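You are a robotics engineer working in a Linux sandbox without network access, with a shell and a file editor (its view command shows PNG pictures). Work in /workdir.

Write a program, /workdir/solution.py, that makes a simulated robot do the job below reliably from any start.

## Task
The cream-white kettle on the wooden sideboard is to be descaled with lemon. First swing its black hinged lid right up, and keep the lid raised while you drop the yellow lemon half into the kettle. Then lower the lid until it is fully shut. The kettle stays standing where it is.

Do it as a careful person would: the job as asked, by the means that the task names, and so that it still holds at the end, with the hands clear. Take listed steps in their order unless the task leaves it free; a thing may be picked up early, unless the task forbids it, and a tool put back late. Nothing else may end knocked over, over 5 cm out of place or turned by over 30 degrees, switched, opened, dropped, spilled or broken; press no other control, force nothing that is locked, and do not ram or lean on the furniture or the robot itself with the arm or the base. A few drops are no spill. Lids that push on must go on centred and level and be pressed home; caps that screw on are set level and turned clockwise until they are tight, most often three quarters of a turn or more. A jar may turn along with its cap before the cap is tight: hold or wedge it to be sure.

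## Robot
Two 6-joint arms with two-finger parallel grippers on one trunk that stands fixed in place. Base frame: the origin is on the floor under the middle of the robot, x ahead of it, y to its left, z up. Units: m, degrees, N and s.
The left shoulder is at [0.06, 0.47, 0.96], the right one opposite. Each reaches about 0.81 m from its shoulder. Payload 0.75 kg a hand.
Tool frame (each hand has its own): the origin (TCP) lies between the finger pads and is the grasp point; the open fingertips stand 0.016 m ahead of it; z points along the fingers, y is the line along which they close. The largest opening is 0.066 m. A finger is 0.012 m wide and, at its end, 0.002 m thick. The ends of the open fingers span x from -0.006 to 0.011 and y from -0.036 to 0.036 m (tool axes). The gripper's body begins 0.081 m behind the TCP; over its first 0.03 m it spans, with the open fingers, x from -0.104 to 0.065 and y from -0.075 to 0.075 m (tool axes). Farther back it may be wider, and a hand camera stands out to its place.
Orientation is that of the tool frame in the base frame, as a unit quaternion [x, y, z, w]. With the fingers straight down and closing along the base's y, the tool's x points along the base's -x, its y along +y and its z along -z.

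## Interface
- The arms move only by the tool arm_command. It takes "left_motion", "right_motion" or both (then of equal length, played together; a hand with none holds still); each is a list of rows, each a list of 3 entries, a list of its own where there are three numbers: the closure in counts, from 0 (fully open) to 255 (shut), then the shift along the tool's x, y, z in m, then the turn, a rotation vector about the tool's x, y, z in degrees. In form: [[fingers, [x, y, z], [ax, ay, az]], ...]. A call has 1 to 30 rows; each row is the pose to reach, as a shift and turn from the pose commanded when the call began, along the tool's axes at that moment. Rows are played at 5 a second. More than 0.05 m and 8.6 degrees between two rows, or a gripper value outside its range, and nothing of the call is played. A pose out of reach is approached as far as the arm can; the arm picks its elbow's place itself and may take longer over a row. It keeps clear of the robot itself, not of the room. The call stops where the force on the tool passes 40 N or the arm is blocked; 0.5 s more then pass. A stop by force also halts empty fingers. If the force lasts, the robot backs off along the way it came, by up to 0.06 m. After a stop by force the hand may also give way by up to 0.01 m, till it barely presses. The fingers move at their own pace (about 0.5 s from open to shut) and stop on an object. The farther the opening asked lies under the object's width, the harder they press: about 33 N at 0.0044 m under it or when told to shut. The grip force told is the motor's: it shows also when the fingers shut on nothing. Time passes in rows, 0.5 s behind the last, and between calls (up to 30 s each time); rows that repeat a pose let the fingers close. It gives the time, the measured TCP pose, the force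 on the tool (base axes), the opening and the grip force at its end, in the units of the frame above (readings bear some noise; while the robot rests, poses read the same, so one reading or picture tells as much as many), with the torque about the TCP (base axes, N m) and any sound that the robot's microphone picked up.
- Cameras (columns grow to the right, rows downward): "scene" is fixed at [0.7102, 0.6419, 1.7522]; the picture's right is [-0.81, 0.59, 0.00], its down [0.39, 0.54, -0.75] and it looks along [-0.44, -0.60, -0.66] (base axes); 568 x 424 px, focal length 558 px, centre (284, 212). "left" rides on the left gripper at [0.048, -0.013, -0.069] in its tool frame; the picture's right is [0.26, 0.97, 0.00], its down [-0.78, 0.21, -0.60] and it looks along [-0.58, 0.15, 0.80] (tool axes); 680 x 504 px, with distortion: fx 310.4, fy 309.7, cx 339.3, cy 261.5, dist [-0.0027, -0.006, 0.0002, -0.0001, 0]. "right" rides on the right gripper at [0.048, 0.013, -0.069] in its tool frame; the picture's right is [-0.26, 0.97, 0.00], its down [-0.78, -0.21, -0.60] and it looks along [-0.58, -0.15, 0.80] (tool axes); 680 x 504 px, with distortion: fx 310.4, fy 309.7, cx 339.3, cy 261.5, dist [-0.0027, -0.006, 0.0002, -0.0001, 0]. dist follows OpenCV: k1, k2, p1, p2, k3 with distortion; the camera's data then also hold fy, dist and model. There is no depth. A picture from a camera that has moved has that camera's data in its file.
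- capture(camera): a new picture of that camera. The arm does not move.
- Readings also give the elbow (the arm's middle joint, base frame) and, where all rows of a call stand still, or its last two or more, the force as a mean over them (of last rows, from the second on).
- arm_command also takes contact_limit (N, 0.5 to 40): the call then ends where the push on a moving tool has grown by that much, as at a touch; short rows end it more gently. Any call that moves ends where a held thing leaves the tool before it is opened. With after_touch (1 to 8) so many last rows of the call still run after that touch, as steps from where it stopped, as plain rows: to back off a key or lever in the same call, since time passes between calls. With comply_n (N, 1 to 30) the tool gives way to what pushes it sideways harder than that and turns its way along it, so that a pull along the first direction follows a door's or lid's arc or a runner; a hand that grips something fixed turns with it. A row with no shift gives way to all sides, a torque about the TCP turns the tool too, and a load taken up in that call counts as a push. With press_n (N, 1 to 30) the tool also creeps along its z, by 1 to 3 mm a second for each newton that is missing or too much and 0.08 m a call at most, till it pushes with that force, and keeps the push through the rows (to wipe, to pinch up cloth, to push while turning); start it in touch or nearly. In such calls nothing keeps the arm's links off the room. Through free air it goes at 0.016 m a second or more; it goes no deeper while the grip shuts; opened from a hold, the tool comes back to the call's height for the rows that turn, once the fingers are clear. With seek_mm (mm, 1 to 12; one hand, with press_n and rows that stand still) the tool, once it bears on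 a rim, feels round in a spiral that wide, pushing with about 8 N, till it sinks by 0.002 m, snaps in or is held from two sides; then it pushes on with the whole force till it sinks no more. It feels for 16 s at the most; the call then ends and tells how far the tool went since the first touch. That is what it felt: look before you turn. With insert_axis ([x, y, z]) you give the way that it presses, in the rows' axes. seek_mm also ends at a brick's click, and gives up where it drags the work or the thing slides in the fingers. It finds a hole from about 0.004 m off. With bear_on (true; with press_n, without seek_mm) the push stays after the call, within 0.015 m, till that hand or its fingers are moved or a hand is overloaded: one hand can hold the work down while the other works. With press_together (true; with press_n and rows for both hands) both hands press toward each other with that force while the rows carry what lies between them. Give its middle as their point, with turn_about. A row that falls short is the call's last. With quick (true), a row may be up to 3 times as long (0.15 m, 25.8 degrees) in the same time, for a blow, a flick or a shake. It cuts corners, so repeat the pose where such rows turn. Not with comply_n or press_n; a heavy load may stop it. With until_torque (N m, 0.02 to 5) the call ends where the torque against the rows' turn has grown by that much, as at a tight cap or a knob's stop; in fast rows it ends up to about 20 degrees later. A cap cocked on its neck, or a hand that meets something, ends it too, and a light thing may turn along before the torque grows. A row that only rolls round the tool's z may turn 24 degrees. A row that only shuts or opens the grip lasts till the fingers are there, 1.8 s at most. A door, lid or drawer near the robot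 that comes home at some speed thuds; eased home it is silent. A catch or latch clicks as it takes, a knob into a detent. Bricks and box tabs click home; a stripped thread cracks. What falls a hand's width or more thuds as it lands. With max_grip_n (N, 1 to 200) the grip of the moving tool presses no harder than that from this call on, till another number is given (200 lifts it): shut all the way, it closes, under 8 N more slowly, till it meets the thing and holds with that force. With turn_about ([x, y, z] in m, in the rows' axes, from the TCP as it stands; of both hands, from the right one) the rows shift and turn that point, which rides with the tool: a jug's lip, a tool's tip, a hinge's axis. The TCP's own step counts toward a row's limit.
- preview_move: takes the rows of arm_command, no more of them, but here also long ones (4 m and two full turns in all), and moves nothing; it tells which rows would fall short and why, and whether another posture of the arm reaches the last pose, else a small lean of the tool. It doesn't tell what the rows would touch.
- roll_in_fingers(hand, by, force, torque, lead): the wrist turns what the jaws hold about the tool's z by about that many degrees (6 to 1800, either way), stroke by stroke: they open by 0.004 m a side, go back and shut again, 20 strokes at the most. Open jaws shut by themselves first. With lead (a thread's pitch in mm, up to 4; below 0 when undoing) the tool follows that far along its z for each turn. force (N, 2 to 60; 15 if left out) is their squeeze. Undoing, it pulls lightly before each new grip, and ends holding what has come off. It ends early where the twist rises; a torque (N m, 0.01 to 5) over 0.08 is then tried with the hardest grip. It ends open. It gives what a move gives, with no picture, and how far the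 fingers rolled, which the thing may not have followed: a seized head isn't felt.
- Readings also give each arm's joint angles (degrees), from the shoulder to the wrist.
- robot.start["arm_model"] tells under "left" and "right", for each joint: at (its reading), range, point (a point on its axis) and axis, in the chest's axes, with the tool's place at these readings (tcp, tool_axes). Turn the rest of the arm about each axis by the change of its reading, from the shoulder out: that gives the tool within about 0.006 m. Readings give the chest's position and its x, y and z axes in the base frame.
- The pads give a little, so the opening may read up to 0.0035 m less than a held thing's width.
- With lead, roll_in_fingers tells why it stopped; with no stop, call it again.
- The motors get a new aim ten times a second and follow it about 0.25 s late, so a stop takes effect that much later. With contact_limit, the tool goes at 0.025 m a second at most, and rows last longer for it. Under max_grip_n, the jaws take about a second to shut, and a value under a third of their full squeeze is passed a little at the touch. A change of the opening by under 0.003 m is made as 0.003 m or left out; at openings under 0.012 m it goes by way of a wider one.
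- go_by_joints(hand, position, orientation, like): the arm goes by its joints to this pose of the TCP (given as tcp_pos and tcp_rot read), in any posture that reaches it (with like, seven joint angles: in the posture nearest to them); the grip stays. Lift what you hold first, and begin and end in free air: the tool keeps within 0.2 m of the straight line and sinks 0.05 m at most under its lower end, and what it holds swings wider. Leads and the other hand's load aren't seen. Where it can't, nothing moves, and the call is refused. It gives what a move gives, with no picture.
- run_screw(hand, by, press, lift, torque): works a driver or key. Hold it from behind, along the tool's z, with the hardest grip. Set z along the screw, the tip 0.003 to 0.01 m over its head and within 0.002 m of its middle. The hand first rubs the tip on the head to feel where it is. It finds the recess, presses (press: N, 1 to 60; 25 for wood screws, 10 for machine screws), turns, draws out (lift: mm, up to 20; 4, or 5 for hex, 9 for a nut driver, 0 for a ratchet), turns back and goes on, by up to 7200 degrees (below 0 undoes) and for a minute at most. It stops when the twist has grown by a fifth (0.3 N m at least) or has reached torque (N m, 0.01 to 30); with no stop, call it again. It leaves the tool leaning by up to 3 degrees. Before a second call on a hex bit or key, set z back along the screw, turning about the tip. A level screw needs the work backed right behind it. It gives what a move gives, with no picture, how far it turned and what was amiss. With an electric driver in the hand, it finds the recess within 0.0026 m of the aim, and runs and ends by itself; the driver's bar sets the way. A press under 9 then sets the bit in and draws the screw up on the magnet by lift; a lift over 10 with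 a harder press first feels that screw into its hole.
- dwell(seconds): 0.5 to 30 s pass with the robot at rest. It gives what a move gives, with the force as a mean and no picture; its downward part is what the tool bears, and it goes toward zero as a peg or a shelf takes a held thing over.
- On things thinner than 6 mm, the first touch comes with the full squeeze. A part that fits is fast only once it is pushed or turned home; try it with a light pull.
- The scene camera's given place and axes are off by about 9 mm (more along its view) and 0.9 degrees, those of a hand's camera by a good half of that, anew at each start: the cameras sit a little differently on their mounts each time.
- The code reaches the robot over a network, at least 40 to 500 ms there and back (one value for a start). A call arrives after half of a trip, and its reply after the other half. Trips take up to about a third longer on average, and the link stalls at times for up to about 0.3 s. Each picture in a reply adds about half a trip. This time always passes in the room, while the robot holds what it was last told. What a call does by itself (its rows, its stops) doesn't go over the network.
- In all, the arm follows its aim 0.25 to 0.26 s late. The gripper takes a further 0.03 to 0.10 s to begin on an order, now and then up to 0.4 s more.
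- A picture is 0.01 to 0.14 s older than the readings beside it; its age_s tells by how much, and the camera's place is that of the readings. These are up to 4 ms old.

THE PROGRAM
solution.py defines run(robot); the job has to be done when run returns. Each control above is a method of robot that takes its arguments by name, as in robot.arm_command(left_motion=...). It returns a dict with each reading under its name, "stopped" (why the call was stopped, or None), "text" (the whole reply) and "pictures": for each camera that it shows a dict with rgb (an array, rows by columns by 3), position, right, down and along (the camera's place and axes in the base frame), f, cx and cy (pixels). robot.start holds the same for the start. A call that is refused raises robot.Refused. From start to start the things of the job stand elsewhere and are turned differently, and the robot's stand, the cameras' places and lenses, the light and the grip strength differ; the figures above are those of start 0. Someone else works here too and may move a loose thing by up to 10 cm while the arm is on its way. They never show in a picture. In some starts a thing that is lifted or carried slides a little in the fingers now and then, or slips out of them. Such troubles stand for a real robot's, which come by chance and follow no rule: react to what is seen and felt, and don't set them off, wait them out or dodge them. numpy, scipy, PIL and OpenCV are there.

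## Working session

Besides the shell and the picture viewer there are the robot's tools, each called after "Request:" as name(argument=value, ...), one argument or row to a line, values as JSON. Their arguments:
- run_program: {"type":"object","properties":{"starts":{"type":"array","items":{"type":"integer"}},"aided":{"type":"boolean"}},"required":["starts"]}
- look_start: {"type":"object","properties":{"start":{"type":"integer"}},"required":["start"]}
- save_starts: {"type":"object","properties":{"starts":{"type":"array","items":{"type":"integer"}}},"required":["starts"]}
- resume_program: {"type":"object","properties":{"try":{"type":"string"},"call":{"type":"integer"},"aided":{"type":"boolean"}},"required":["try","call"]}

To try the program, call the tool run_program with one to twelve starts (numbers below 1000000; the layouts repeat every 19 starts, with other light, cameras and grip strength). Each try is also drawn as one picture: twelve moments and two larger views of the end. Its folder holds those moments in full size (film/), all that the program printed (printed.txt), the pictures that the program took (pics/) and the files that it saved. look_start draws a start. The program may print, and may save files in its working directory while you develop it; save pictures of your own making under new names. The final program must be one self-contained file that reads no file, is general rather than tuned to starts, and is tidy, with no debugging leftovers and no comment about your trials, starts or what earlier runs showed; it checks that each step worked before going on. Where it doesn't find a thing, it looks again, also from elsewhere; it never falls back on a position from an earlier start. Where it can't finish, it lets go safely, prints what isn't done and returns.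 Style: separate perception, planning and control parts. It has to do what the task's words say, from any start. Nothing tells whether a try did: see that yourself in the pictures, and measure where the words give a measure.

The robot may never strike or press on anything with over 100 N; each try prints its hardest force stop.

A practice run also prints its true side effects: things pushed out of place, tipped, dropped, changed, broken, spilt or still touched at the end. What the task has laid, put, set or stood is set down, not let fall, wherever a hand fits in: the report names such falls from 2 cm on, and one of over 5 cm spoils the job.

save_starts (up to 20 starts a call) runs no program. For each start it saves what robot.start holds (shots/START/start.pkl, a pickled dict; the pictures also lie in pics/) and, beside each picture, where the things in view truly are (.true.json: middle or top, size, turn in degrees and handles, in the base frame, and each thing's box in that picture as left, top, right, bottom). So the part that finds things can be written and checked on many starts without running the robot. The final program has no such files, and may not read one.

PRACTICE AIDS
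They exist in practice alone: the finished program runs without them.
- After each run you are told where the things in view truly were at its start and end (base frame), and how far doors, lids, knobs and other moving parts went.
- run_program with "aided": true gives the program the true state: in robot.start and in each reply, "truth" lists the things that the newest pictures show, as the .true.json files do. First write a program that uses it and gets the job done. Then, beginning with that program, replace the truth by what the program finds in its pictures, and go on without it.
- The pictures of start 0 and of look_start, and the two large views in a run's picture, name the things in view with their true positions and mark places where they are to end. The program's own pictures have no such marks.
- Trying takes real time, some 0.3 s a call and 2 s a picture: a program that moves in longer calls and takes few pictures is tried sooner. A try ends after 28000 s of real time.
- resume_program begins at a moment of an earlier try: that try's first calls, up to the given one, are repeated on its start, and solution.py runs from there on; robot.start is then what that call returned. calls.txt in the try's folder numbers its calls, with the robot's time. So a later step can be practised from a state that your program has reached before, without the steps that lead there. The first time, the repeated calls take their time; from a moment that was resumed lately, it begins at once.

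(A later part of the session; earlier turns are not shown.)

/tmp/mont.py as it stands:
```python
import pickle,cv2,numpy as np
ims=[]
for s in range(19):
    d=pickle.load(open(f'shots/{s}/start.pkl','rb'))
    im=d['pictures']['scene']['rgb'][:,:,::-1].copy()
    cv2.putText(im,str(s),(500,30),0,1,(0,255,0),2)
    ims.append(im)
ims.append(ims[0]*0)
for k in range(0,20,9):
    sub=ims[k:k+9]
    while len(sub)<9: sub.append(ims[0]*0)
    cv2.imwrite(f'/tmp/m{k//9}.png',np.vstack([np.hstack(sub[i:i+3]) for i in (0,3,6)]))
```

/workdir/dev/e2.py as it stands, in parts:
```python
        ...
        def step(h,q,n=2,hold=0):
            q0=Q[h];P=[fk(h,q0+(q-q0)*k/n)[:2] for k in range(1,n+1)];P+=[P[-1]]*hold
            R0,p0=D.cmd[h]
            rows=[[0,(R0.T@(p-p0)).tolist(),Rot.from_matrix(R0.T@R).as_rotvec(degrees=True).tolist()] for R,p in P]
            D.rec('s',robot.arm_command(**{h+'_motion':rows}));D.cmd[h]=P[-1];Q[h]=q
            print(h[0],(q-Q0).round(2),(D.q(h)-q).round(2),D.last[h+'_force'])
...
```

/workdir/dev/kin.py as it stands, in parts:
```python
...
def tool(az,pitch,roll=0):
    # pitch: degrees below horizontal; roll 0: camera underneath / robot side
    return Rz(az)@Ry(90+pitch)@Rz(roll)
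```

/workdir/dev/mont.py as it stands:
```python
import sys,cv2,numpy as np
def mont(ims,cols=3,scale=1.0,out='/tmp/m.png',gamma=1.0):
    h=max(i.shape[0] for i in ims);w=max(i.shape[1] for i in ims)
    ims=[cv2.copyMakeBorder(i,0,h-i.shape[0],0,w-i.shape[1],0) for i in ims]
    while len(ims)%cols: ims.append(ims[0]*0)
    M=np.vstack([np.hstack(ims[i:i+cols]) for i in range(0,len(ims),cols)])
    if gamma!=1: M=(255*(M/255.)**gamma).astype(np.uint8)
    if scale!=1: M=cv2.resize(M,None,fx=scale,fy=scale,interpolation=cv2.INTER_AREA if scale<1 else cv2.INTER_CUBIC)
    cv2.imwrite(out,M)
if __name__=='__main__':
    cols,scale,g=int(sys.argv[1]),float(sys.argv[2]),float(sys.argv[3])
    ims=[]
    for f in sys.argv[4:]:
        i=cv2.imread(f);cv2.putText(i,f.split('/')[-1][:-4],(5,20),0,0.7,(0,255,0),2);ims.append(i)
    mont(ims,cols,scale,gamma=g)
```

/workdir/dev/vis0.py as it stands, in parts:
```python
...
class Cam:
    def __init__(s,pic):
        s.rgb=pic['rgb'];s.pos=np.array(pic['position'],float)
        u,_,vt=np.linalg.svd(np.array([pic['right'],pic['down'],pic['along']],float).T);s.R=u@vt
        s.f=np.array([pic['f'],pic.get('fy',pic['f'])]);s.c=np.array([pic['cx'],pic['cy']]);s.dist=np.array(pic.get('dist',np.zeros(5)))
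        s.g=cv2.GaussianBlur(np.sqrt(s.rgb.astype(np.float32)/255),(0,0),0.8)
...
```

Request:
run_program(
  starts=[0],
)

```text
start 0: the program crashed; ended at 30 s after 21 calls; force stops 0; side effects: none; picture: runs/003_start0/film.png
truly, at the start (base frame, m): kettle lid middle [0.483, -0.011, 1.099], turned to -0.0 degrees (shut 0.0, open 82.0); lemon half middle [0.433, 0.156, 0.915], turned -135.0 degrees; kettle middle [0.511, -0.012, 0.998], turned 0.0 degrees; tea cup middle [0.45, 0.488, 0.944], turned 0.0 degrees; tea cup middle [0.45, 0.368, 0.944], turned 5.0 degrees; capsule knob middle [0.56, -0.46, 1.02], turned to -0.0 degrees (shut 0.0, open 360.0); toy capsule middle [0.613, -0.451, 1.182], turned -1.0 degrees; toy capsule middle [0.612, -0.39, 1.182], turned 0.0 degrees; beer ticket key middle [0.486, -0.755, 1.17], slid to -0.0 (shut 0.0, open 0.004); toy capsule middle [0.612, -0.327, 1.182], turned 7.0 degrees; tea cup middle [0.56, 0.418, 0.944], turned 0.0 degrees; edamame ticket key middle [0.486, -0.755, 1.27], slid to -0.0 (shut 0.0, open 0.004); token tray middle [0.43, -0.22, 0.906], turned 0.0 degrees; green tea bottle cap middle [0.69, 0.52, 1.111], turned -90.0 degrees; green tea bottle middle [0.69, 0.52, 1.009], turned -90.0 degrees; candle drawer middle [0.493, 0.435, 0.757], slid to 0.0 (shut 0.0, open 0.32)
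truly, at the end (base frame, m): kettle lid middle [0.483, -0.011, 1.099], turned to -0.0 degrees (shut 0.0, open 82.0); lemon half middle [0.433, 0.156, 0.915], turned -135.0 degrees; kettle middle [0.511, -0.012, 0.998], turned 0.0 degrees; tea cup middle [0.45, 0.488, 0.944], turned 0.0 degrees; tea cup middle [0.45, 0.368, 0.944], turned 5.0 degrees; teapot lid middle [0.67, 0.215, 1.029], turned -90.0 degrees; kettle switch middle [0.535, -0.109, 0.922], turned to -0.0 degrees (shut 0.0, open 14.0); tea cup middle [0.56, 0.418, 0.944], turned 0.0 degrees; teapot middle [0.67, 0.219, 0.959], turned -90.0 degrees; kettle base middle [0.69, -0.034, 0.911], turned -90.0 degrees; toy capsule middle [0.612, -0.327, 1.182], turned 7.0 degrees; green tea bottle cap middle [0.69, 0.52, 1.111], turned -90.0 degrees; token tray middle [0.43, -0.22, 0.906], turned 0.0 degrees; green tea bottle middle [0.69, 0.52, 1.009], turned -90.0 degrees; candle drawer middle [0.493, 0.435, 0.757], slid to 0.0 (shut 0.0, open 0.32); toy capsule middle [0.612, -0.39, 1.182], turned 0.0 degrees
truly, parts that move: kettle lid turns from 0 (shut) to 82 (open) degrees: -0 at the start, -0 to -0 on the way, -0 at the end; capsule knob turns from 0 (shut) to 360 (open) degrees: -0 at the start, -0 to -0 on the way, -0 at the end; beer ticket key slides from 0 (shut) to 4 (open) mm: -0 at the start, -0 to -0 on the way, -0 at the end; edamame ticket key slides from 0 (shut) to 4 (open) mm: -0 at the start, -0 to -0 on the way, -0 at the end; candle drawer slides from 0 (shut) to 320 (open) mm: 0 at the start, 0 to 0 on the way, 0 at the end; kettle switch turns from 0 (shut) to 14 (open) degrees: -0 at the start, -0 to -0 on the way, -0 at the end
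5 -7.3] [-0.8  0.8 -0.5] F [-10.8, -21.2, -10.6] w 0.066 0.2 q [62.2, 28.6, 0.0, 44.7, -59.7, 46.0, -60.3] []
r [ 0.5 -0.5 -0.5  0.5  0.5  0.5] [ 0.3  1.3 -0.6  0.3  0.7 -1.1] [-5.4, -14.0, -7.4]
r [ 1. -1. -1.  1.  1.  1.] [ 0.1  1.8 -0.4 -0.1  0.4 -0.8] [4.6, 6.7, 2.5]
r [ 1.5 -1.5 -1.5  1.5  1.5  1.5] [ 0.1  2.3  0.1 -0.4  0.2 -0.5] [8.5, 18.4, 5.5]
r [ 2. -2. -2.  2.  2.  2.] [ 0.1  2.5  0.3 -0.4 -0.1 -0.3] [6.4, 9.3, -0.7]
r [ 3. -3. -3.  3.  3.  3.] [ 0.2  2.6  0.2 -0.3  0.2 -0.5] [1.4, -0.6, -7.9]
r [ 4. -4. -4.  4.  4.  4.] [ 0.4  2.6  0.3 -0.6  0.1 -0.4] [1.9, 1.5, -7.5]
r [ 3.5 -3.5 -3.5  3.5  3.5  3.5] [ 0.6  2.  -0.5 -0.3  0.7 -0.3] [3.2, 9.1, 3.2]
r [ 3. -3. -3.  3.  3.  3.] [ 0.4  1.5 -0.4 -0.1  0.2 -0.1] [5.7, 16.2, 10.9]
r [ 2.5 -2.5 -2.5  2.5  2.5  2.5] [ 0.5  1.  -0.8 -0.1  0.6 -0.1] [1.3, 3.9, 4.6]
r [ 2. -2. -2.  2.  2.  2.] [ 0.4  0.5 -0.4 -0.1  0.2 -0.3] [1.9, 6.6, 8.4]
r [ 1. -1. -1.  1.  1.  1.] [ 0.5  0.5 -0.9 -0.1  0.5 -0.2] [1.4, 4.9, 7.9]
r [0. 0. 0. 0. 0. 0.] [ 0.5  1.  -1.7  0.5  1.2 -1.1] [-3.8, -5.0, 0.2]
r [-1.  1.  1. -1. -1. -1.] [ 0.3  0.7 -1.3  0.6  0.6 -0.7] [1.7, 5.1, 5.6]
r [-2.  2.  2. -2. -2. -2.] [ 0.4  0.3 -0.6  0.3  0.3 -0.3] [1.3, 5.1, 6.4]
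r [-1.  1.  1. -1. -1. -1.] [ 0.2  1.3  0.  -0.4  0.3 -0.5] [-6.4, -16.2, -9.6]
r [0. 0. 0. 0. 0. 0.] [ 0.1  2.3 -0.1  0.   0.2 -0.7] [-2.2, -7.0, -9.1]
r [0. 0. 0. 0. 0. 0.] [ 0.1  2.3 -0.4  0.2  0.3 -0.9] [-2.0, -4.7, -6.9]
[ 0.2  2.2 -0.6  0.2  0.4 -0.9]
dither
r [0. 3. 3. 0. 0. 0.] [ 0.1  0.4 -0.6 -0.1  0.3 -0.3] [1.6, 4.2, 6.7]
Traceback (most recent call last):
  File "solution.py", line 91, in run
    for a in (3,-2.4,1.8,-1.2,0.6,0): step(h,Q0+a*np.array([0,1,1,0,0,0])*(1 if rep!=1 else -1)*(0.6 if rep==2 else 1),n=2)
                                      ~~~~^^^^^^^^^^^^^^^^^^^^^^^^^^^^^^^^^^^^^^^^^^^^^^^^^^^^^^^^^^^^^^^^^^^^^^^^^^^^^^^^^
  File "solution.py", line 82, in step
    D.rec('s',robot.arm_command(**{h+'_motion':rows}));D.cmd[h]=P[-1];Q[h]=q
              ~~~~~~~~~~~~~~~~~^^^^^^^^^^^^^^^^^^^^^^
Refused: row 1 steps farther than a row can; nothing moved
```

```bash
cd /workdir/dev; python3 - <<'E'
import pickle,json,numpy as np,cv2
np.set_printoptions(precision=2,suppress=True,linewidth=200)
for s in range(19):
    d=pickle.load(open(f'../shots/{s}/start.pkl','rb'));t=json.load(open(f'../shots/{s}/pics/000_scene.true.json'))['things']
    im=d['pictures']['scene']['rgb'].astype(float);b=[x for x in t if x['name']=='lemon half'][0]['box']
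    hsv=cv2.cvtColor((im/255).astype(np.float32),cv2.COLOR_RGB2HSV)
    cx,cy,r=(b[0]+b[2])/2,(b[1]+b[3])/2,(b[2]-b[0])/2
    Y,X=np.mgrid[:im.shape[0],:im.shape[1]];D=np.hypot(X-cx,Y-cy)/r
    a=hsv[D<0.8];o=hsv[(D>1.2)&(D<1.8)]
    k=[x for x in t if x['name']=='capsule knob'];l=[x for x in t if x['name']=='kettle lid'][0]
    cup=sorted([x['centre'][:2] for x in t if x['name']=='tea cup'],key=lambda c:c[1])[-1]
    print(s,'hue',np.percentile(a[:,0],[5,50,95]),'sat',np.percentile(a[:,1],[5,50]),'v',np.percentile(a[:,2],[5,50]),'| table hue',np.percentile(o[:,0],[5,50,95]),np.median(o[:,1]).round(2),'| machine knob - pivot',(np.array(cup)+[0.11,-0.948]-l['pivot'][:2]).round(3).tolist())
# machine corner from start 16 and 7 pictures
from vis0 import Cam
for s,pts in((16,[(882-568,1070-848),(823-568,1037-848),(1037-568,1092-848)]),(7,[(921-568,1085-848),(866-568,1060-848),(1083-568,1100-848)])):
    c=Cam(pickle.load(open(f'../shots/{s}/start.pkl','rb'))['pictures']['scene'])
    for u in pts:
        v=c.R@np.r_[(np.array(u)-c.c)/c.f,1];print(s,(c.pos+v*(0.9-c.pos[2])/v[2]).round(3).tolist())
E
```

```text
0 hue [36.73 41.68 44.2 ] sat [0.71 0.96] v [0.5  0.72] | table hue [23.12 25.19 26.2 ] 0.8 | machine knob - pivot [0.018, -0.448]
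1 hue [38.47 43.83 45.65] sat [0.71 0.96] v [0.44 0.62] | table hue [25.   26.21 27.62] 0.81 | machine knob - pivot [0.018, -0.448]
2 hue [40.16 44.9  46.44] sat [0.78 0.97] v [0.48 0.65] | table hue [24.49 27.13 28.59] 0.85 | machine knob - pivot [0.076, -0.417]
3 hue [32.55 43.01 44.91] sat [0.76 0.98] v [0.38 0.6 ] | table hue [23.78 27.05 38.89] 0.74 | machine knob - pivot [0.1, -0.333]
4 hue [41.59 43.25 44.52] sat [0.79 0.98] v [0.71 0.83] | table hue [24.62 26.09 27.04] 0.87 | machine knob - pivot [0.018, -0.448]
5 hue [40.44 42.26 43.76] sat [0.74 0.98] v [0.58 0.66] | table hue [23.45 25.56 26.67] 0.89 | machine knob - pivot [0.078, -0.375]
6 hue [36.67 44.02 47.15] sat [0.73 0.96] v [0.29 0.42] | table hue [24.76 27.   28.4 ] 0.85 | machine knob - pivot [0.055, -0.342]
7 hue [41.39 43.11 44.53] sat [0.83 0.99] v [0.6  0.71] | table hue [24.37 26.4  27.52] 0.91 | machine knob - pivot [0.018, -0.448]
8 hue [39.71 44.13 46.66] sat [0.77 0.98] v [0.52 0.69] | table hue [26.9  27.76 29.79] 0.85 | machine knob - pivot [0.018, -0.448]
9 hue [42.91 44.49 46.18] sat [0.77 0.96] v [0.64 0.73] | table hue [24.78 26.44 27.88] 0.86 | machine knob - pivot [0.018, -0.448]
10 hue [42.39 45.64 47.01] sat [0.69 0.95] v [0.61 0.83] | table hue [22.65 25.26 26.9 ] 0.83 | machine knob - pivot [0.018, -0.448]
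11 hue [43.05 45.37 46.94] sat [0.66 0.95] v [0.59 0.68] | table hue [23.57 25.95 27.61] 0.83 | machine knob - pivot [0.103, -0.485]
12 hue [38.65 41.75 43.67] sat [0.7  0.96] v [0.48 0.6 ] | table hue [21.   24.12 26.07] 0.9 | machine knob - pivot [0.068, -0.405]
13 hue [34.27 41.38 43.03] sat [0.78 0.96] v [0.4  0.59] | table hue [23.04 24.62 25.85] 0.84 | machine knob - pivot [0.071, -0.347]
14 hue [41.79 44.6  45.84] sat [0.69 0.95] v [0.45 0.6 ] | table hue [22.11 24.75 26.36] 0.85 | machine knob - pivot [0.018, -0.448]
15 hue [40.5 45.  47.5] sat [0.73 0.98] v [0.48 0.67] | table hue [25.71 27.5  29.08] 0.84 | machine knob - pivot [0.018, -0.448]
16 hue [40.68 43.99 46.02] sat [0.67 0.94] v [0.49 0.62] | table hue [23.33 25.   26.8 ] 0.85 | machine knob - pivot [0.058, -0.349]
17 hue [41.54 44.02 45.33] sat [0.68 0.96] v [0.69 0.86] | table hue [23.77 25.97 27.63] 0.86 | machine knob - pivot [0.093, -0.37]
18 hue [28.58 43.38 45.76] sat [0.54 0.9 ] v [0.16 0.65] | table hue [22.04 26.88 40.  ] 0.65 | machine knob - pivot [0.09, -0.477]
16 [0.613, -0.314, 0.9]
16 [0.856, -0.298, 0.9]
16 [0.305, -0.544, 0.9]
7 [0.557, -0.279, 0.9]
7 [0.733, -0.245, 0.9]
7 [0.276, -0.541, 0.9]
```

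```bash
cd /workdir/dev; python3 - <<'E'
import json
for s in range(19):
    t=json.load(open(f'../shots/{s}/pics/000_scene.true.json'))['things']
    l=[x for x in t if x['name']=='kettle lid'][0]
    print(s,l['pivot'][:2],[(x['name'][:9],x['centre'][:2]) for x in t if x['name'] in('capsule knob','teapot lid','green tea bottle')],max([x['centre'][1] for x in t if x['name']=='toy capsule']+[-9]))
E
```

```text
0 [0.542, -0.012] [('capsule k', [0.56, -0.46]), ('green tea', [0.69, 0.52])] -0.327
1 [0.492, -0.057] [('capsule k', [0.51, -0.46])] -0.327
2 [0.484, -0.131] [('capsule k', [0.56, -0.61])] -0.476
3 [0.41, 0.002] [('capsule k', [0.51, -0.46])] -0.326
4 [0.492, -0.037] [('capsule k', [0.51, -0.46])] -0.327
5 [0.432, -0.052] [('capsule k', [0.51, -0.51])] -0.377
6 [0.455, -0.054] [('capsule k', [0.51, -0.46])] -0.327
7 [0.492, 0.063] [('capsule k', [0.51, -0.46])] -0.327
8 [0.42, 0.02] [('capsule k', [0.51, -0.46])] -0.327
9 [0.492, 0.061] [('capsule k', [0.51, -0.46])] -0.327
10 [0.492, 0.065] [('capsule k', [0.51, -0.46])] -0.327
11 [0.507, -0.062] [('capsule k', [0.61, -0.66])] -0.526
12 [0.37, 0.027] [('capsule k', [0.51, -0.41]), ('teapot li', [0.548, 0.296])] -0.277
13 [0.439, -0.036] [('capsule k', [0.51, -0.46])] -0.327
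14 [0.42, 0.07] [('capsule k', [0.51, -0.41]), ('teapot li', [0.548, 0.296])] -0.277
15 [0.447, 0.02] [('capsule k', [0.51, -0.46])] -0.327
16 [0.502, -0.004] [('capsule k', [0.56, -0.46])] -0.327
17 [0.467, -0.024] [('capsule k', [0.56, -0.51])] -0.377
18 [0.42, -0.06] [('capsule k', [0.51, -0.66]), ('green tea', [0.64, 0.32])] -9
```

```bash
mkdir -p /workdir/src; cd /workdir/src; cat > 1_geometry.py <<'E'
"""Descale the kettle: one hand holds the lid up by its knob, the other drops the lemon half in.

Poses are 4 x 4 matrices, lengths metres, angles degrees. The kettle's frame stands on the
sideboard under the middle of the body, with x toward the hinge and the handle, and z up.
"""
from collections import namedtuple
from itertools import product

import cv2
import numpy as np
from scipy.optimize import least_squares
from scipy.spatial import cKDTree
from scipy.spatial.transform import Rotation

# ----------------------------------------------------------------------------------------------
# Geometry: the things, the hand and the arm
# ----------------------------------------------------------------------------------------------

X, Y, Z = np.eye(3)

TOP_HEIGHT = 0.9
RIM_RADIUS, RIM_HEIGHT = 0.0564, 0.1945
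LID_RADIUS, LID_HEIGHT, LID_FRONT = 0.0561, 0.199, -0.0398
HINGE = np.array([0.0625, 0.0, 0.199])
KNOB = np.array([-0.0111, 0.0, 0.2217])
KNOB_RADIUS = 0.0117
LID_OPEN = 82.0
LEMON_RADIUS = 0.029

OPENING = 0.066
TIP_AHEAD = 0.016
UPPER_ARM, FOREARM, HAND_LENGTH, UPPER_ARM_BEND = 0.30585, 0.3, 0.1997, 11.227
SHOULDER = {"left": np.array([0.06, 0.47, 0.96]), "right": np.array([0.06, -0.47, 0.96])}
SENSE = {"left": -1.0, "right": 1.0}
JOINT_LOW = np.array([-175.0, -104.0, 2.0, -175.0, -105.0, -175.0])
JOINT_HIGH = np.array([175.0, 70.0, 178.0, 175.0, 126.0, 175.0])


def unit(v):
    return v / np.maximum(np.linalg.norm(v, axis=-1, keepdims=True), 1e-12)


def dot(a, b):
    return (a * b).sum(-1)


def ring(degrees):
    """Level unit vectors at these bearings."""
    a = np.radians(degrees)
    return np.stack([np.cos(a), np.sin(a), 0 * a], -1)


def bearing(v):
    return np.degrees(np.arctan2(v[1], v[0]))


def wrap(degrees):
    return (degrees + 180) % 360 - 180


def turn(vector):
    """The rotation matrix of a rotation vector."""
    return cv2.Rodrigues(np.radians(np.asarray(vector, float)))[0]


def turn_of(matrix):
    return Rotation.from_matrix(matrix[:3, :3]).as_rotvec(degrees=True)


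def pose(axes=np.eye(3), place=(0, 0, 0)):
    result = np.eye(4)
    result[:3, :3], result[:3, 3] = axes, place
    return result


def inverse(a):
    return pose(a[:3, :3].T, -a[:3, :3].T @ a[:3, 3])


def carry(a, points):
    return points @ a[:3, :3].T + a[:3, 3]


def shifted(a, shift):
    return pose(a[:3, :3], a[:3, 3] + shift)


def turned_about(point, vector):
    axes = turn(vector)
    return pose(axes, point - axes @ point)


def between(a, b, share):
    axes = a[:3, :3] @ turn(share * turn_of(inverse(a) @ b))
    return pose(axes, a[:3, 3] + share * (b[:3, 3] - a[:3, 3]))


def gap(a, b):
    """The distance and the angle between two poses."""
    return np.linalg.norm(a[:3, 3] - b[:3, 3]), np.linalg.norm(turn_of(inverse(a) @ b))


def pointing(heading, dip, roll=0.0):
    """Tool axes for fingers that point along a heading and dip; with no roll the camera is on top."""
    return turn(heading * Z) @ turn((90 + dip) * Y) @ turn((180 + roll) * Z)


def lid_swing(angle):
    return turned_about(HINGE, angle * Y)


def body_radius(height):
    return np.minimum(0.0813 - 0.108 * height, 0.078)


def rim_curve(degrees):
    """Points of the rim, and how far each belongs to the spout."""
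    spout = np.exp(-np.abs(wrap(degrees - 180) / 14.7) ** 1.5)[:, None]
    return ring(degrees) * (RIM_RADIUS + 0.0188 * spout) + (RIM_HEIGHT + 0.0036 * spout) * Z, spout[:, 0]


def handle_curve():
    far, top, bottom, bend = 0.1243, 0.1784, 0.0396, 0.0322
    arc = np.radians(np.linspace(10, 80, 5))
    x = np.r_[np.linspace(0.072, far - bend, 4), far - bend + bend * np.sin(arc), np.full(10, far),
              far - bend + bend * np.cos(arc), far - bend, 0.086]
    z = np.r_[np.full(4, top), top - bend + bend * np.cos(arc), np.linspace(top - bend, bottom + bend, 10),
              bottom + bend - bend * np.sin(arc), bottom, bottom]
    return np.stack([x, 0 * x, z], 1)


def tool_pose(side, joints):
    waist, shoulder, elbow, forearm_roll, wrist, roll = joints
    sense = SENSE[side]
    base = turn(sense * waist * Z)
    upper = base @ turn((shoulder + UPPER_ARM_BEND) * Y)
    lower = base @ turn((shoulder + elbow) * Y)
    hand = lower @ turn(sense * forearm_roll * Z) @ turn(wrist * Y) @ turn(sense * roll * Z)
    return pose(hand, SHOULDER[side] + UPPER_ARM * upper[:, 2] + FOREARM * lower[:, 2] + HAND_LENGTH * hand[:, 2])


def wrist_place(tool):
    return tool[:3, 3] - HAND_LENGTH * tool[:3, 2]


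def stretch(side, tool):
    return np.linalg.norm(wrist_place(tool) - SHOULDER[side])


def joints_for(side, tool, flipped=False):
    """The joint angles for a tool pose, elbow up, with the wrist bent one way or the other.

    A pose out of reach gives the nearly stretched arm that points at it.
    """
    to_wrist = wrist_place(tool) - SHOULDER[side]
    span = np.clip(np.linalg.norm(to_wrist), 0.05, UPPER_ARM + FOREARM - 0.002)
    bend = np.degrees(np.arccos((span ** 2 - UPPER_ARM ** 2 - FOREARM ** 2) / (2 * UPPER_ARM * FOREARM)))
    lift = np.degrees(np.arccos((span ** 2 + UPPER_ARM ** 2 - FOREARM ** 2) / (2 * UPPER_ARM * span)))
    lean = np.degrees(np.arctan2(np.hypot(*to_wrist[:2]), to_wrist[2])) - lift
    waist = bearing(to_wrist)
    hand = (turn(waist * Z) @ turn((lean + bend) * Y)).T @ tool[:3, :3]
    way = -1.0 if flipped else 1.0
    forearm_roll = bearing(way * hand[:2, 2])
    wrist = way * np.degrees(np.arccos(np.clip(hand[2, 2], -1, 1)))
    roll = bearing(way * hand[2, :2] * [-1, 1])
    sense = SENSE[side]
    return np.array([sense * waist, lean - UPPER_ARM_BEND, bend + UPPER_ARM_BEND,
                     sense * forearm_roll, wrist, sense * roll])


E
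cat > 2_perception.py <<'E'
# ----------------------------------------------------------------------------------------------
# Perception: outlines of known shapes are laid on the pictures' edges
# ----------------------------------------------------------------------------------------------

# The step in colour (red, green, blue) across an edge, from the thing outward.
DARK = (0.6, 0.3, 0.1)
CREAM = (-0.1, -0.3, -0.6)
YELLOW = (0.5, -1.3, 0.8)
FAINT = (0.0, 0.0, 0.0)

Outline = namedtuple("Outline", "points tangents outward step")
Fit = namedtuple("Fit", "camera support count")


class Picture:
    """A picture with its lens, its camera's given pose and a mask of what the fingers leave free."""

    def __init__(self, data):
        self.rgb = np.asarray(data["rgb"])[..., :3].astype(np.float32) / 255
        u, _, vt = np.linalg.svd(np.array([data["right"], data["down"], data["along"]], float).T)
        self.pose = pose(u @ vt, data["position"])
        self.focal = np.array([data["f"], data.get("fy", data["f"])], float)
        self.centre = np.array([data["cx"], data["cy"]], float)
        self.radial = np.asarray(data.get("dist", (0, 0)), float)[:2]
        self.tone = cv2.GaussianBlur(np.sqrt(self.rgb), (0, 0), 0.8)
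        self.free = np.zeros(self.rgb.shape[:2], np.float32)
        self.free[4:-4, 4:-4] = 1

    def bulge(self, flat):
        r2 = np.minimum(dot(flat, flat), 3)[..., None]
        return 1 + self.radial[0] * r2 + self.radial[1] * r2 ** 2

    def project(self, camera, points):
        local = (points - camera[:3, 3]) @ camera[:3, :3]
        flat = local[..., :2] / np.maximum(local[..., 2:], 1e-3)
        return flat * self.bulge(flat) * self.focal + self.centre

    def ray(self, camera, pixel):
        flat = (np.asarray(pixel, float) - self.centre) / self.focal
        return camera[:3, :3] @ unit(np.r_[flat / self.bulge(flat), 1.0])

    def trace(self, camera, outline):
        """The outline's pixels and their outward normals."""
        pixels = self.project(camera, outline.points)
        normals = unit(self.project(camera, outline.points + 1e-4 * outline.tangents) - pixels)[:, ::-1] * [1, -1]
        outward = self.project(camera, outline.points + 1e-4 * outline.outward) - pixels
        return pixels, normals * np.sign(dot(normals, outward))[:, None]

    def hide_fingers(self, mount, opening):
        for sign in (-1, 1):
            _, lower, upper = (self.project(mount, edge) for edge in finger_edges(opening, sign))
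            ways = [unit(edge[-1] - edge[0]) for edge in (lower, upper)]
            corners = np.array([lower[0] + 2000 * ways[0], lower[0] - 6 * ways[0],
                                upper[0] - 6 * ways[1], upper[0] + 2000 * ways[1]]).astype(np.int32)
            cv2.fillPoly(self.free, [corners], 0)
            cv2.polylines(self.free, [corners], True, 0, 12)


def sample(image, pixels):
    pixels = np.clip(pixels, -10, 2000).astype(np.float32)
    shape = pixels.shape[:-1]
    pixels = pixels.reshape(-1, shape[-1], 2)
    values = cv2.remap(image, pixels[..., 0], pixels[..., 1], cv2.INTER_LINEAR, borderMode=cv2.BORDER_REPLICATE)
    return values.reshape(shape + image.shape[2:])


def stroke(points, outward, step, keep=True):
    """A piece of outline along a run of points."""
    parts = (points, unit(np.gradient(points, axis=0)), np.broadcast_to(outward, points.shape),
             np.broadcast_to(step, points.shape))
    return Outline(*(part[np.broadcast_to(keep, len(points))] for part in parts))


def tube_stroke(line, radius, eye, toward, step, keep=True, inward=False):
    """The edge of a tube round a line as seen from the eye, on the side that `toward` names."""
    across = unit(np.cross(np.gradient(line, axis=0), eye - line))
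    across *= np.sign(dot(across, toward))[:, None]
    return stroke(line + radius * across, -across if inward else across, step, keep)


def joined(strokes):
    return Outline(*(np.vstack(parts) for parts in zip(*strokes)))


def kept(outline, keep):
    return Outline(*(part[keep] for part in outline))


def moved(outline, by):
    axes = by[:3, :3].T
    return Outline(carry(by, outline.points), outline.tangents @ axes, outline.outward @ axes, outline.step)


def finger_edges(opening, sign):
    """A finger's tip, lower inner and upper outer edge, in the tool frame."""
    top = np.array([0.0088, opening / 2 - 0.0002, TIP_AHEAD])
    bottom = top - 0.0097 * X
    back = np.linspace(0.003, 0.05, 24)[:, None]
    edges = (np.linspace(top, bottom, 8)[1:-1], bottom + back * [-0.351, 0.0945, -1],
             top + 0.002 * Y + 0.8 * back * [0.207, 0.414, -1])
    return [edge * [1, sign, 1] for edge in edges]


def finger_outline(_eye):
    return joined([stroke(edge, outward, DARK) for sign in (-1, 1)
                   for edge, outward in zip(finger_edges(OPENING, sign), (-sign * Y, -sign * Y, X + sign * Y))])


def unhidden(outline, eye):
    """The outline without what lies behind the kettle's body."""
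    sight = outline.points[:, None] + unit(eye - outline.points)[:, None] * np.linspace(0.006, 0.25, 30)[:, None]
    inside = np.hypot(sight[..., 0], sight[..., 1]) < body_radius(sight[..., 2]) - 0.002
    return kept(outline, ~(inside & (sight[..., 2] < RIM_HEIGHT)).any(1))


def body_outline(eye, lid_shut=False):
    """The kettle without its lid: sides, foot, rim, handle and water gauge."""
    heights = np.linspace(0.035, 0.185, 24)
    radii = body_radius(heights)
    grazing = (radii - 0.108 * (eye[2] - heights)) / np.hypot(*eye[:2])
    strokes = []
    for sign in (-1, 1):
        out = ring(bearing(eye) + sign * np.degrees(np.arccos(np.clip(grazing, -1, 1))))
        keep = (np.abs(grazing) < 0.95) & ((heights < 0.14) | (out[:, 0] > -0.5))
        strokes.append(stroke(out * radii[:, None] + heights[:, None] * Z, out, CREAM, keep))

    bearings = np.arange(-177.0, 180, 6)
    foot = 0.078 * ring(bearings) + 0.0162 * Z
    beside_switch = np.abs(bearings + 60) > 15
    strokes.append(stroke(foot, -Z, CREAM, (dot(ring(bearings), unit(eye - foot)) > 0.15) & beside_switch))

    bearings = np.arange(2.0, 360, 4)
    rim, spout = rim_curve(bearings)
    out = np.cross(unit(np.gradient(rim, axis=0)), Z)
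    facing, beside_hinge = dot(out, unit(eye - rim)), np.abs(wrap(bearings)) > 21
    near = (facing > 0.15) & beside_hinge & (spout < 0.7)
    far = ((facing < -0.1) | (spout > 0.7)) & beside_hinge & (spout > (0.1 if lid_shut else -1))
    strokes += [tube_stroke(rim, 0.002, eye, out, CREAM, near, inward=True),
                tube_stroke(rim, 0.002, eye, out, DARK, far)]

    handle = handle_curve()
    across = np.cross(unit(np.gradient(handle, axis=0)), unit(eye - handle))
    strokes += [tube_stroke(handle, 0.0108, eye, sign * across, DARK, dot(across, across) > 0.3) for sign in (-1, 1)]

    out = ring(-102.2)
    along = np.cross(Z, out)
    if dot(out, unit(eye - 0.07 * out - 0.09 * Z)) > 0.25:
        def gauge(sideways, height):
            return np.outer(body_radius(height) - 0.0009, out) + np.outer(sideways, along) + np.outer(height, Z)
        for sign, end in ((-1, 0.0333), (1, 0.1441)):
            strokes += [stroke(gauge(np.full(10, sign * 0.0123), np.linspace(0.042, 0.135, 10)), sign * along, DARK),
                        stroke(gauge(np.linspace(-0.007, 0.007, 3), np.full(3, end)), sign * Z, DARK)]
    return unhidden(joined(strokes), eye)


def lid_outline(eye, angle=0.0):
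    """The lid at an opening angle: its round edge, its straight front edge and the knob."""
    swing = lid_swing(angle)
    local = carry(inverse(swing), eye)
    raised = angle > 15
    out = ring(np.arange(-129.0, 130, 6))
    edge = LID_RADIUS * out + [0.0009, 0, LID_HEIGHT]
    keep = (out[:, 0] < 0.93) & (raised | (dot(out, local - edge) < 0))
    front = np.linspace([LID_FRONT, -0.035, LID_HEIGHT], [LID_FRONT, 0.035, LID_HEIGHT], 12)
    strokes = [tube_stroke(edge, 0.002, local, out, DARK, keep),
               tube_stroke(front, 0.002, local, -X, DARK if raised else FAINT)]
    if local[2] > LID_HEIGHT:
        sideways = unit(np.cross(local - KNOB, Z))
        bearings = np.arange(-54.0, 235, 12)
        out = ring(bearings)[:, :2] @ [sideways, np.cross(sideways, unit(local - KNOB))]
        level = out * [1, 1, 0]
        cap = KNOB + 0.0067 * level / np.sqrt(dot(level, level) + 0.003)[:, None] + 0.005 * out
        strokes.append(stroke(cap, out, FAINT))
    return moved(joined(strokes), swing)


def shut_outline(eye):
    return joined([body_outline(eye, lid_shut=True), lid_outline(eye)])


def lemon_outline(eye, up=Z):
    """The lemon half about the middle of its cut face, with its dome toward `up`."""
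    distance = np.linalg.norm(eye)
    sight = eye / distance
    circle = ring(np.arange(0.0, 360, 6))[:, :2]

    def round_about(axis):
        first = unit(np.cross(axis, [0.48, 0.6, 0.64]))
        return circle @ [first, np.cross(axis, first)]

    share = LEMON_RADIUS / distance
    dome = np.sqrt(1 - share ** 2) * round_about(sight) + share * sight
    cut = round_about(up)
    on_outline = (dot(cut, eye) > LEMON_RADIUS) == (dot(up, eye) > 0)
    return joined([stroke(LEMON_RADIUS * dome, dome, YELLOW, dot(dome, up) > 0),
                   stroke(LEMON_RADIUS * cut, cut - 0.0 * up, YELLOW, on_outline)])


def nearest_edges(picture, pixels, normals, step, reach):
    """For each pixel the offset of the best edge along its normal, and that edge's weight (0 to 1)."""
    offsets = np.arange(-reach - 1, reach + 1.01, 0.5)
    lines = pixels[:, None] + normals[:, None] * offsets[:, None]
    beside = normals[:, None, ::-1] * [1, -1]
    tones = sum(sample(picture.tone, lines + k * beside) for k in (-1, 0, 1)) / 3
    change, offsets = tones[:, 4:] - tones[:, :-4], offsets[2:-2]
    strength = np.where(step.any(1)[:, None], dot(change, step[:, None]), 2 * np.linalg.norm(change, axis=-1))
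    best = np.clip((strength * np.exp(-0.6 * (offsets / reach) ** 2)).argmax(1), 1, len(offsets) - 2)
    before, peak, after = (strength[np.arange(len(best)), best + k] for k in (-1, 0, 1))
    fraction = np.clip(0.5 * (before - after) / np.minimum(before - 2 * peak + after, -1e-6), -1, 1)
    return offsets[best] + 0.5 * fraction, np.clip((peak - 0.02) / 0.06, 0, 1)


def edge_scores(picture, camera, outline, shifts, blurred, width):
    """How well the outline lies on edges of the blurred picture, for each shift of the camera."""
    outline = kept(outline, outline.step.any(1))
    _, normals = picture.trace(camera, outline)
    pixels = picture.project(camera, outline.points - shifts[:, None])
    change = sample(blurred, pixels + width * normals) - sample(blurred, pixels - width * normals)
    return (np.tanh(dot(change, outline.step) / 0.1) * sample(picture.free, pixels)).mean(1)


def grid(*axes):
    return np.stack(np.meshgrid(*axes), -1).reshape(-1, len(axes))


def search_outline(picture, camera, shape, middle, sideways, depth, steps=25):
    """Shift the camera across and along its line of sight to where the shape fits best."""
    sight = middle - camera[:3, 3]
    first = unit(np.cross(sight, camera[:3, 1]))
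    across = np.linspace(-sideways, sideways, steps)
    shifts = grid(across, across, np.linspace(-depth, depth, 9)) @ [first, unit(np.cross(sight, first)), unit(sight)]
    width = max(1.5, sideways / steps * picture.focal[0] / np.linalg.norm(sight))
    blurred = cv2.GaussianBlur(picture.tone, (0, 0), width)
    return shifted(camera, shifts[edge_scores(picture, camera, shape(camera[:3, 3]), shifts, blurred, width).argmax()])


def fit_outline(picture, camera, shape, pivot, loose, reaches):
    """Refine the camera's pose in the shape's frame. `loose` is the doubt about its place and axes."""
    doubt = np.repeat(loose, 3)
    change = np.zeros(6)

    def varied(by):
        return shifted(turned_about(pivot, (by * doubt)[3:]) @ camera, (by * doubt)[:3])

    def matches(reach):
        outline = shape(varied(change)[:3, 3])
        outline = kept(outline, sample(picture.free, picture.project(varied(change), outline.points)) > 0.5)
        if len(outline.points) < 10:
            return None
        pixels, normals = picture.trace(varied(change), outline)
        return (outline.points, pixels, normals) + nearest_edges(picture, pixels, normals, outline.step, reach)

    for reach in reaches:
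        found = matches(reach)
        if found is None:
            return Fit(camera, 0.0, 0)
        points, pixels, normals, offsets, weights = found

        def misfit(by):
            miss = dot(picture.project(varied(by), points) - pixels, normals) - offsets
            return np.r_[0.6 * weights * np.sign(miss) * np.sqrt(np.log1p((miss / max(0.7, reach / 6)) ** 2)), by]

        change = least_squares(misfit, change + 1e-3, max_nfev=15).x
    found = matches(4)
    if found is None:
        return Fit(camera, 0.0, 0)
    on_edge = (np.abs(found[3]) < 1.5) & (found[4] > 0.3)
    return Fit(varied(change), on_edge.mean(), on_edge.sum())


def find_mount(pictures, given):
    """The hand camera's true pose in the tool frame, from the open fingers in its pictures."""
    picture = Picture(pictures[0])
    picture.tone = np.mean([Picture(data).tone for data in pictures], axis=0)
    tips = TIP_AHEAD * Z
    mount = search_outline(picture, given, finger_outline, tips, 0.016, 0.016, steps=33)
    return fit_outline(picture, mount, finger_outline, mount[:3, 3], (0.005, 0.5), (10, 6, 3, 2))


def find_kettle(picture):
    """The pose of the shut kettle anywhere on the sideboard, and the share of its outline seen."""
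    def best_near(place, yaw, spread, steps, width, blurred):
        kettle = pose(turn(yaw * Z), place)
        camera = inverse(kettle) @ picture.pose
        shifts = grid(*[np.linspace(-spread, spread, steps)] * 2, [0.0])
        scores = edge_scores(picture, camera, shut_outline(camera[:3, 3]), -shifts @ kettle[:3, :3], blurred, width)
        return scores.max(), tuple(place + shifts[scores.argmax()]), yaw

    coarse, fine = (cv2.GaussianBlur(picture.tone, (0, 0), width) for width in (3.0, 1.5))
    blocks = grid(np.arange(0.27, 0.76, 0.12), np.arange(-0.42, 0.43, 0.12), [TOP_HEIGHT])
    rough = sorted(max(best_near(block, yaw, 0.055, 12, 3.0, coarse) for yaw in range(0, 360, 45)) for block in blocks)
    close = sorted(best_near(np.array(place), yaw, 0.02, 9, 1.5, fine)
                   for _, place, _ in rough[-3:] for yaw in range(0, 360, 10))
    fits = []
    for _, place, yaw in close[-3:]:
        camera = inverse(pose(turn(yaw * Z), place)) @ picture.pose
        fits.append(fit_outline(picture, camera, shut_outline, 0.1 * Z, (0.02, 3.0), (5, 3, 3, 2)))
    fit = max(fits, key=lambda f: f.support)
    seen = picture.pose @ inverse(fit.camera)
    place = on_level(picture.pose[:3, 3], carry(seen, 0.1 * Z) - picture.pose[:3, 3], TOP_HEIGHT + 0.1)
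    place = (place + carry(seen, 0.1 * Z)) / 2
    return pose(turn(bearing(seen[:, 0]) * Z), [*place[:2], TOP_HEIGHT]), fit.support if fit.count > 80 else 0.0


def on_level(eye, ray, height):
    return eye + ray * (height - eye[2]) / min(ray[2], -1e-6)


def fit_kettle(picture, camera, shape, doubt):
    """A hand camera's pose in the kettle's frame, from a guess that may be off by `doubt`."""
    middle = 0.17 * Z
    starts = [camera, search_outline(picture, camera, shape, middle, doubt, doubt / 2)]
    fits = [fit_outline(picture, start, shape, middle, (0.02, 3.0), (14, 10, 6, 4, 3, 3)) for start in starts]
    return max(fits, key=lambda f: f.count)


def lid_angle(picture, camera, angles):
    """Of these angles the one at which the lid fits the picture best, and the share of its outline seen."""
    blurred = cv2.GaussianBlur(picture.tone, (0, 0), 1.0)
    eye = camera[:3, 3]
    scores = [edge_scores(picture, camera, lid_outline(eye, angle), np.zeros((1, 3)), blurred, 1.5)[0]
              for angle in angles]
    return angles[int(np.argmax(scores))], max(scores)


def yellow_mask(picture):
    hue, saturation, value = cv2.split(cv2.cvtColor(cv2.GaussianBlur(picture.rgb, (0, 0), 1.0), cv2.COLOR_RGB2HSV))
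    return ((hue > 35) & (hue < 68) & (saturation > 0.6) & (value > 0.15)).astype(np.uint8)


def lemon_places(picture, camera):
    """Where yellow, round patches of the lemon's size lie on the sideboard; the likeliest first."""
    mask = cv2.morphologyEx(yellow_mask(picture), cv2.MORPH_OPEN, np.ones((3, 3)))
    eye, found = camera[:3, 3], []
    for contour in cv2.findContours(mask, cv2.RETR_EXTERNAL, cv2.CHAIN_APPROX_SIMPLE)[0]:
        moments = cv2.moments(cv2.convexHull(contour))
        if moments["m00"] < 60:
            continue
        ray = picture.ray(camera, np.array([moments["m10"], moments["m01"]]) / moments["m00"])
        place = on_level(eye, ray, TOP_HEIGHT + 0.008)
        radius = LEMON_RADIUS * picture.focal[0] / np.linalg.norm(place - eye)
        expected = np.pi * radius ** 2 * (1 - ray[2]) / 2 / dot(ray, camera[:3, 2]) ** 3
        size = moments["m00"] / expected
        solid = cv2.contourArea(contour) / moments["m00"]
        if 0.3 < size < 1.8 and solid > 0.6 and 0.2 < place[0] < 0.85 and abs(place[1]) < 0.75:
            found.append((abs(np.log(size)) + 1 - solid, (*place[:2], TOP_HEIGHT)))
    return [np.array(place) for _, place in sorted(found)]


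def fit_lemon(picture, camera, place):
    """The middle of the lemon's foot, whichever way up it lies, and the share of its outline seen."""
    found = []
    for up, height in ((Z, 0.0), (-Z, LEMON_RADIUS)):
        def shape(eye):
            return lemon_outline(eye, up)

        start = search_outline(picture, shifted(camera, -place - height * Z), shape, 0.01 * up, 0.015, 0.03, steps=15)
        fit = fit_outline(picture, start, shape, np.zeros(3), (0.02, 0.01), (10, 6, 4, 3))
        foot = camera[:3, 3] - fit.camera[:3, 3] - height * Z
        support = fit.support if fit.count >= 20 else 0.0
        found.append((support - 8 * abs(foot[2] - TOP_HEIGHT), support, foot))
    _, support, foot = max(found, key=lambda f: f[0])
    return foot, support


E
cd ../dev; cat > load.py <<'E'
import glob,pickle,json,time,sys
sys.path.insert(0,'/workdir/dev')
exec(''.join(open(f).read() for f in sorted(glob.glob('/workdir/src/[0-9]_*.py'))))
from mont import mont
np.set_printoptions(precision=3,suppress=True,linewidth=200)
def start(s): return pickle.load(open(f'/workdir/shots/{s}/start.pkl','rb'))
def truth(s):
    t=json.load(open(f'/workdir/shots/{s}/pics/000_scene.true.json'))['things']
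    l=[x for x in t if x['name']=='kettle lid'][0];ax=unit(np.array(l['axis']));Rk=np.array([np.cross(ax,Z),ax,Z]).T
    m=[x for x in t if x['name']=='lemon half']
    return pose(Rk,np.array(l['pivot'])-Rk@HINGE),(np.array(m[0]['centre'])-0.015*Z if m else None),t
def read_pose(d,h): return pose(Rotation.from_quat(d[h+'_tcp_rot']).as_matrix(),d[h+'_tcp_pos'])
def overlay(pic,cam,outline,g=0.6):
    im=(255*pic.rgb[:,:,::-1]**g).astype(np.uint8).copy()
    for u in pic.project(cam,outline.points): cv2.circle(im,tuple((np.clip(u,-99,2000)*8).astype(int)),9,(0,255,0),-1,cv2.LINE_AA,3)
    return im
E
cat > tp.py <<'E'
from load import *
import sys
for s in map(int,sys.argv[1:]):
    d=start(s);K,L,_=truth(s);p=Picture(d['pictures']['scene']);t=time.time();k,sup=find_kettle(p);t=time.time()-t
    ls=lemon_places(p,p.pose);ms=[]
    for h in('left','right'):
        g=inverse(read_pose(d,h))@Picture(d['pictures'][h]).pose;f=find_mount([d['pictures'][h]],g);ms.append(((f.camera-g)[:3,3]*1000).round(1).tolist()+[round(float(f.support),2)])
    print(s,'k err',((k-K)[:2,3]*1000).round(0),round(wrap(bearing(k[:,0])-bearing(K[:,0])),1),round(sup,2),round(t,1),'lemon',[((l-L)[:2]*1000).round(0).tolist() for l in ls],ms)
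E
python3 tp.py $(seq 0 18)
```

```text
0 k err [-0.  7.] -0.1 0.84 2.4 lemon [[-5.0, 9.0]] [[1.3, -6.7, -0.2, 0.84], [-1.3, -1.1, -2.2, 0.84]]
1 k err [-8.  3.] 0.1 0.86 2.3 lemon [[-12.0, -0.0]] [[9.1, 0.4, -5.9, 0.86], [8.8, 2.0, -6.8, 0.87]]
2 k err [-9.  4.] -0.1 0.7 2.3 lemon [[-12.0, 5.0]] [[0.0, -0.5, -2.3, 0.94], [4.0, 2.2, -5.8, 1.0]]
3 k err [ 8. -6.] 0.0 0.78 2.3 lemon [[4.0, -5.0]] [[0.2, 1.3, -7.2, 0.91], [-7.2, 0.8, 3.6, 0.86]]
4 k err [-8. 12.] -1.1 0.76 2.2 lemon [[-8.0, 13.0]] [[1.4, -3.8, -4.9, 0.67], [2.3, 0.4, -3.2, 0.74]]
5 k err [16. -4.] 63.4 0.68 2.3 lemon [[12.0, -3.0]] [[-0.3, 2.6, 2.3, 0.81], [-1.8, -2.4, 1.6, 0.84]]
6 k err [ -3. -19.] 155.6 0.61 2.2 lemon [[-12.0, -35.0]] [[-3.6, -1.6, 2.2, 0.88], [2.6, -1.9, 2.2, 0.78]]
7 k err [-14.  11.] -1.5 0.78 2.3 lemon [[-24.0, 11.0]] [[5.5, 3.4, 2.4, 0.88], [-4.6, 2.1, 5.6, 0.9]]
8 k err [ 6. -6.] -0.9 0.9 2.3 lemon [[6.0, -7.0]] [[-4.2, 3.1, 6.9, 0.82], [-2.8, 5.7, 8.6, 0.88]]
9 k err [18.  3.] -13.3 0.74 2.4 lemon [[21.0, 2.0]] [[2.6, -0.5, -6.3, 0.93], [-7.0, -4.4, 9.8, 0.88]]
10 k err [9. 4.] -0.3 0.89 2.2 lemon [[7.0, 7.0]] [[0.0, -2.1, 1.4, 0.88], [1.0, 0.2, 3.4, 0.86]]
11 k err [-5.  6.] 1.0 0.88 2.1 lemon [[-8.0, 6.0]] [[0.5, -3.3, -1.2, 0.99], [3.8, 6.1, -3.3, 0.98]]
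12 k err [-18.   2.] -0.2 0.88 2.1 lemon [[-21.0, 1.0]] [[-1.4, 1.9, -4.3, 0.88], [0.7, -0.8, 1.5, 0.94]]
13 k err [13.  1.] 172.1 0.78 2.0 lemon [[12.0, 19.0]] [[-3.9, 6.7, -2.2, 0.82], [-4.7, 1.2, 3.8, 0.84]]
14 k err [-16.  -2.] -1.2 0.87 2.0 lemon [[-25.0, -4.0]] [[-4.2, -4.5, -1.4, 0.86], [-6.4, 1.4, -4.5, 0.94]]
15 k err [ 2. -5.] 0.3 0.85 2.1 lemon [[-2.0, -3.0]] [[-2.3, 0.7, 0.9, 0.81], [-1.8, -1.8, -5.3, 0.72]]
16 k err [-28.  20.] -0.4 0.88 2.1 lemon [[-35.0, 19.0]] [[10.3, 1.2, -10.0, 0.88], [-3.8, 9.5, -2.5, 0.87]]
17 k err [-10.  -6.] -0.3 0.92 2.0 lemon [[-13.0, -2.0]] [[1.0, 1.0, 5.6, 0.84], [3.8, -1.7, 0.2, 0.86]]
18 k err [-5.  2.] -0.6 0.79 2.0 lemon [[-10.0, 9.0]] [[3.1, -1.7, 0.3, 0.83], [3.7, -0.4, 0.9, 0.98]]
```

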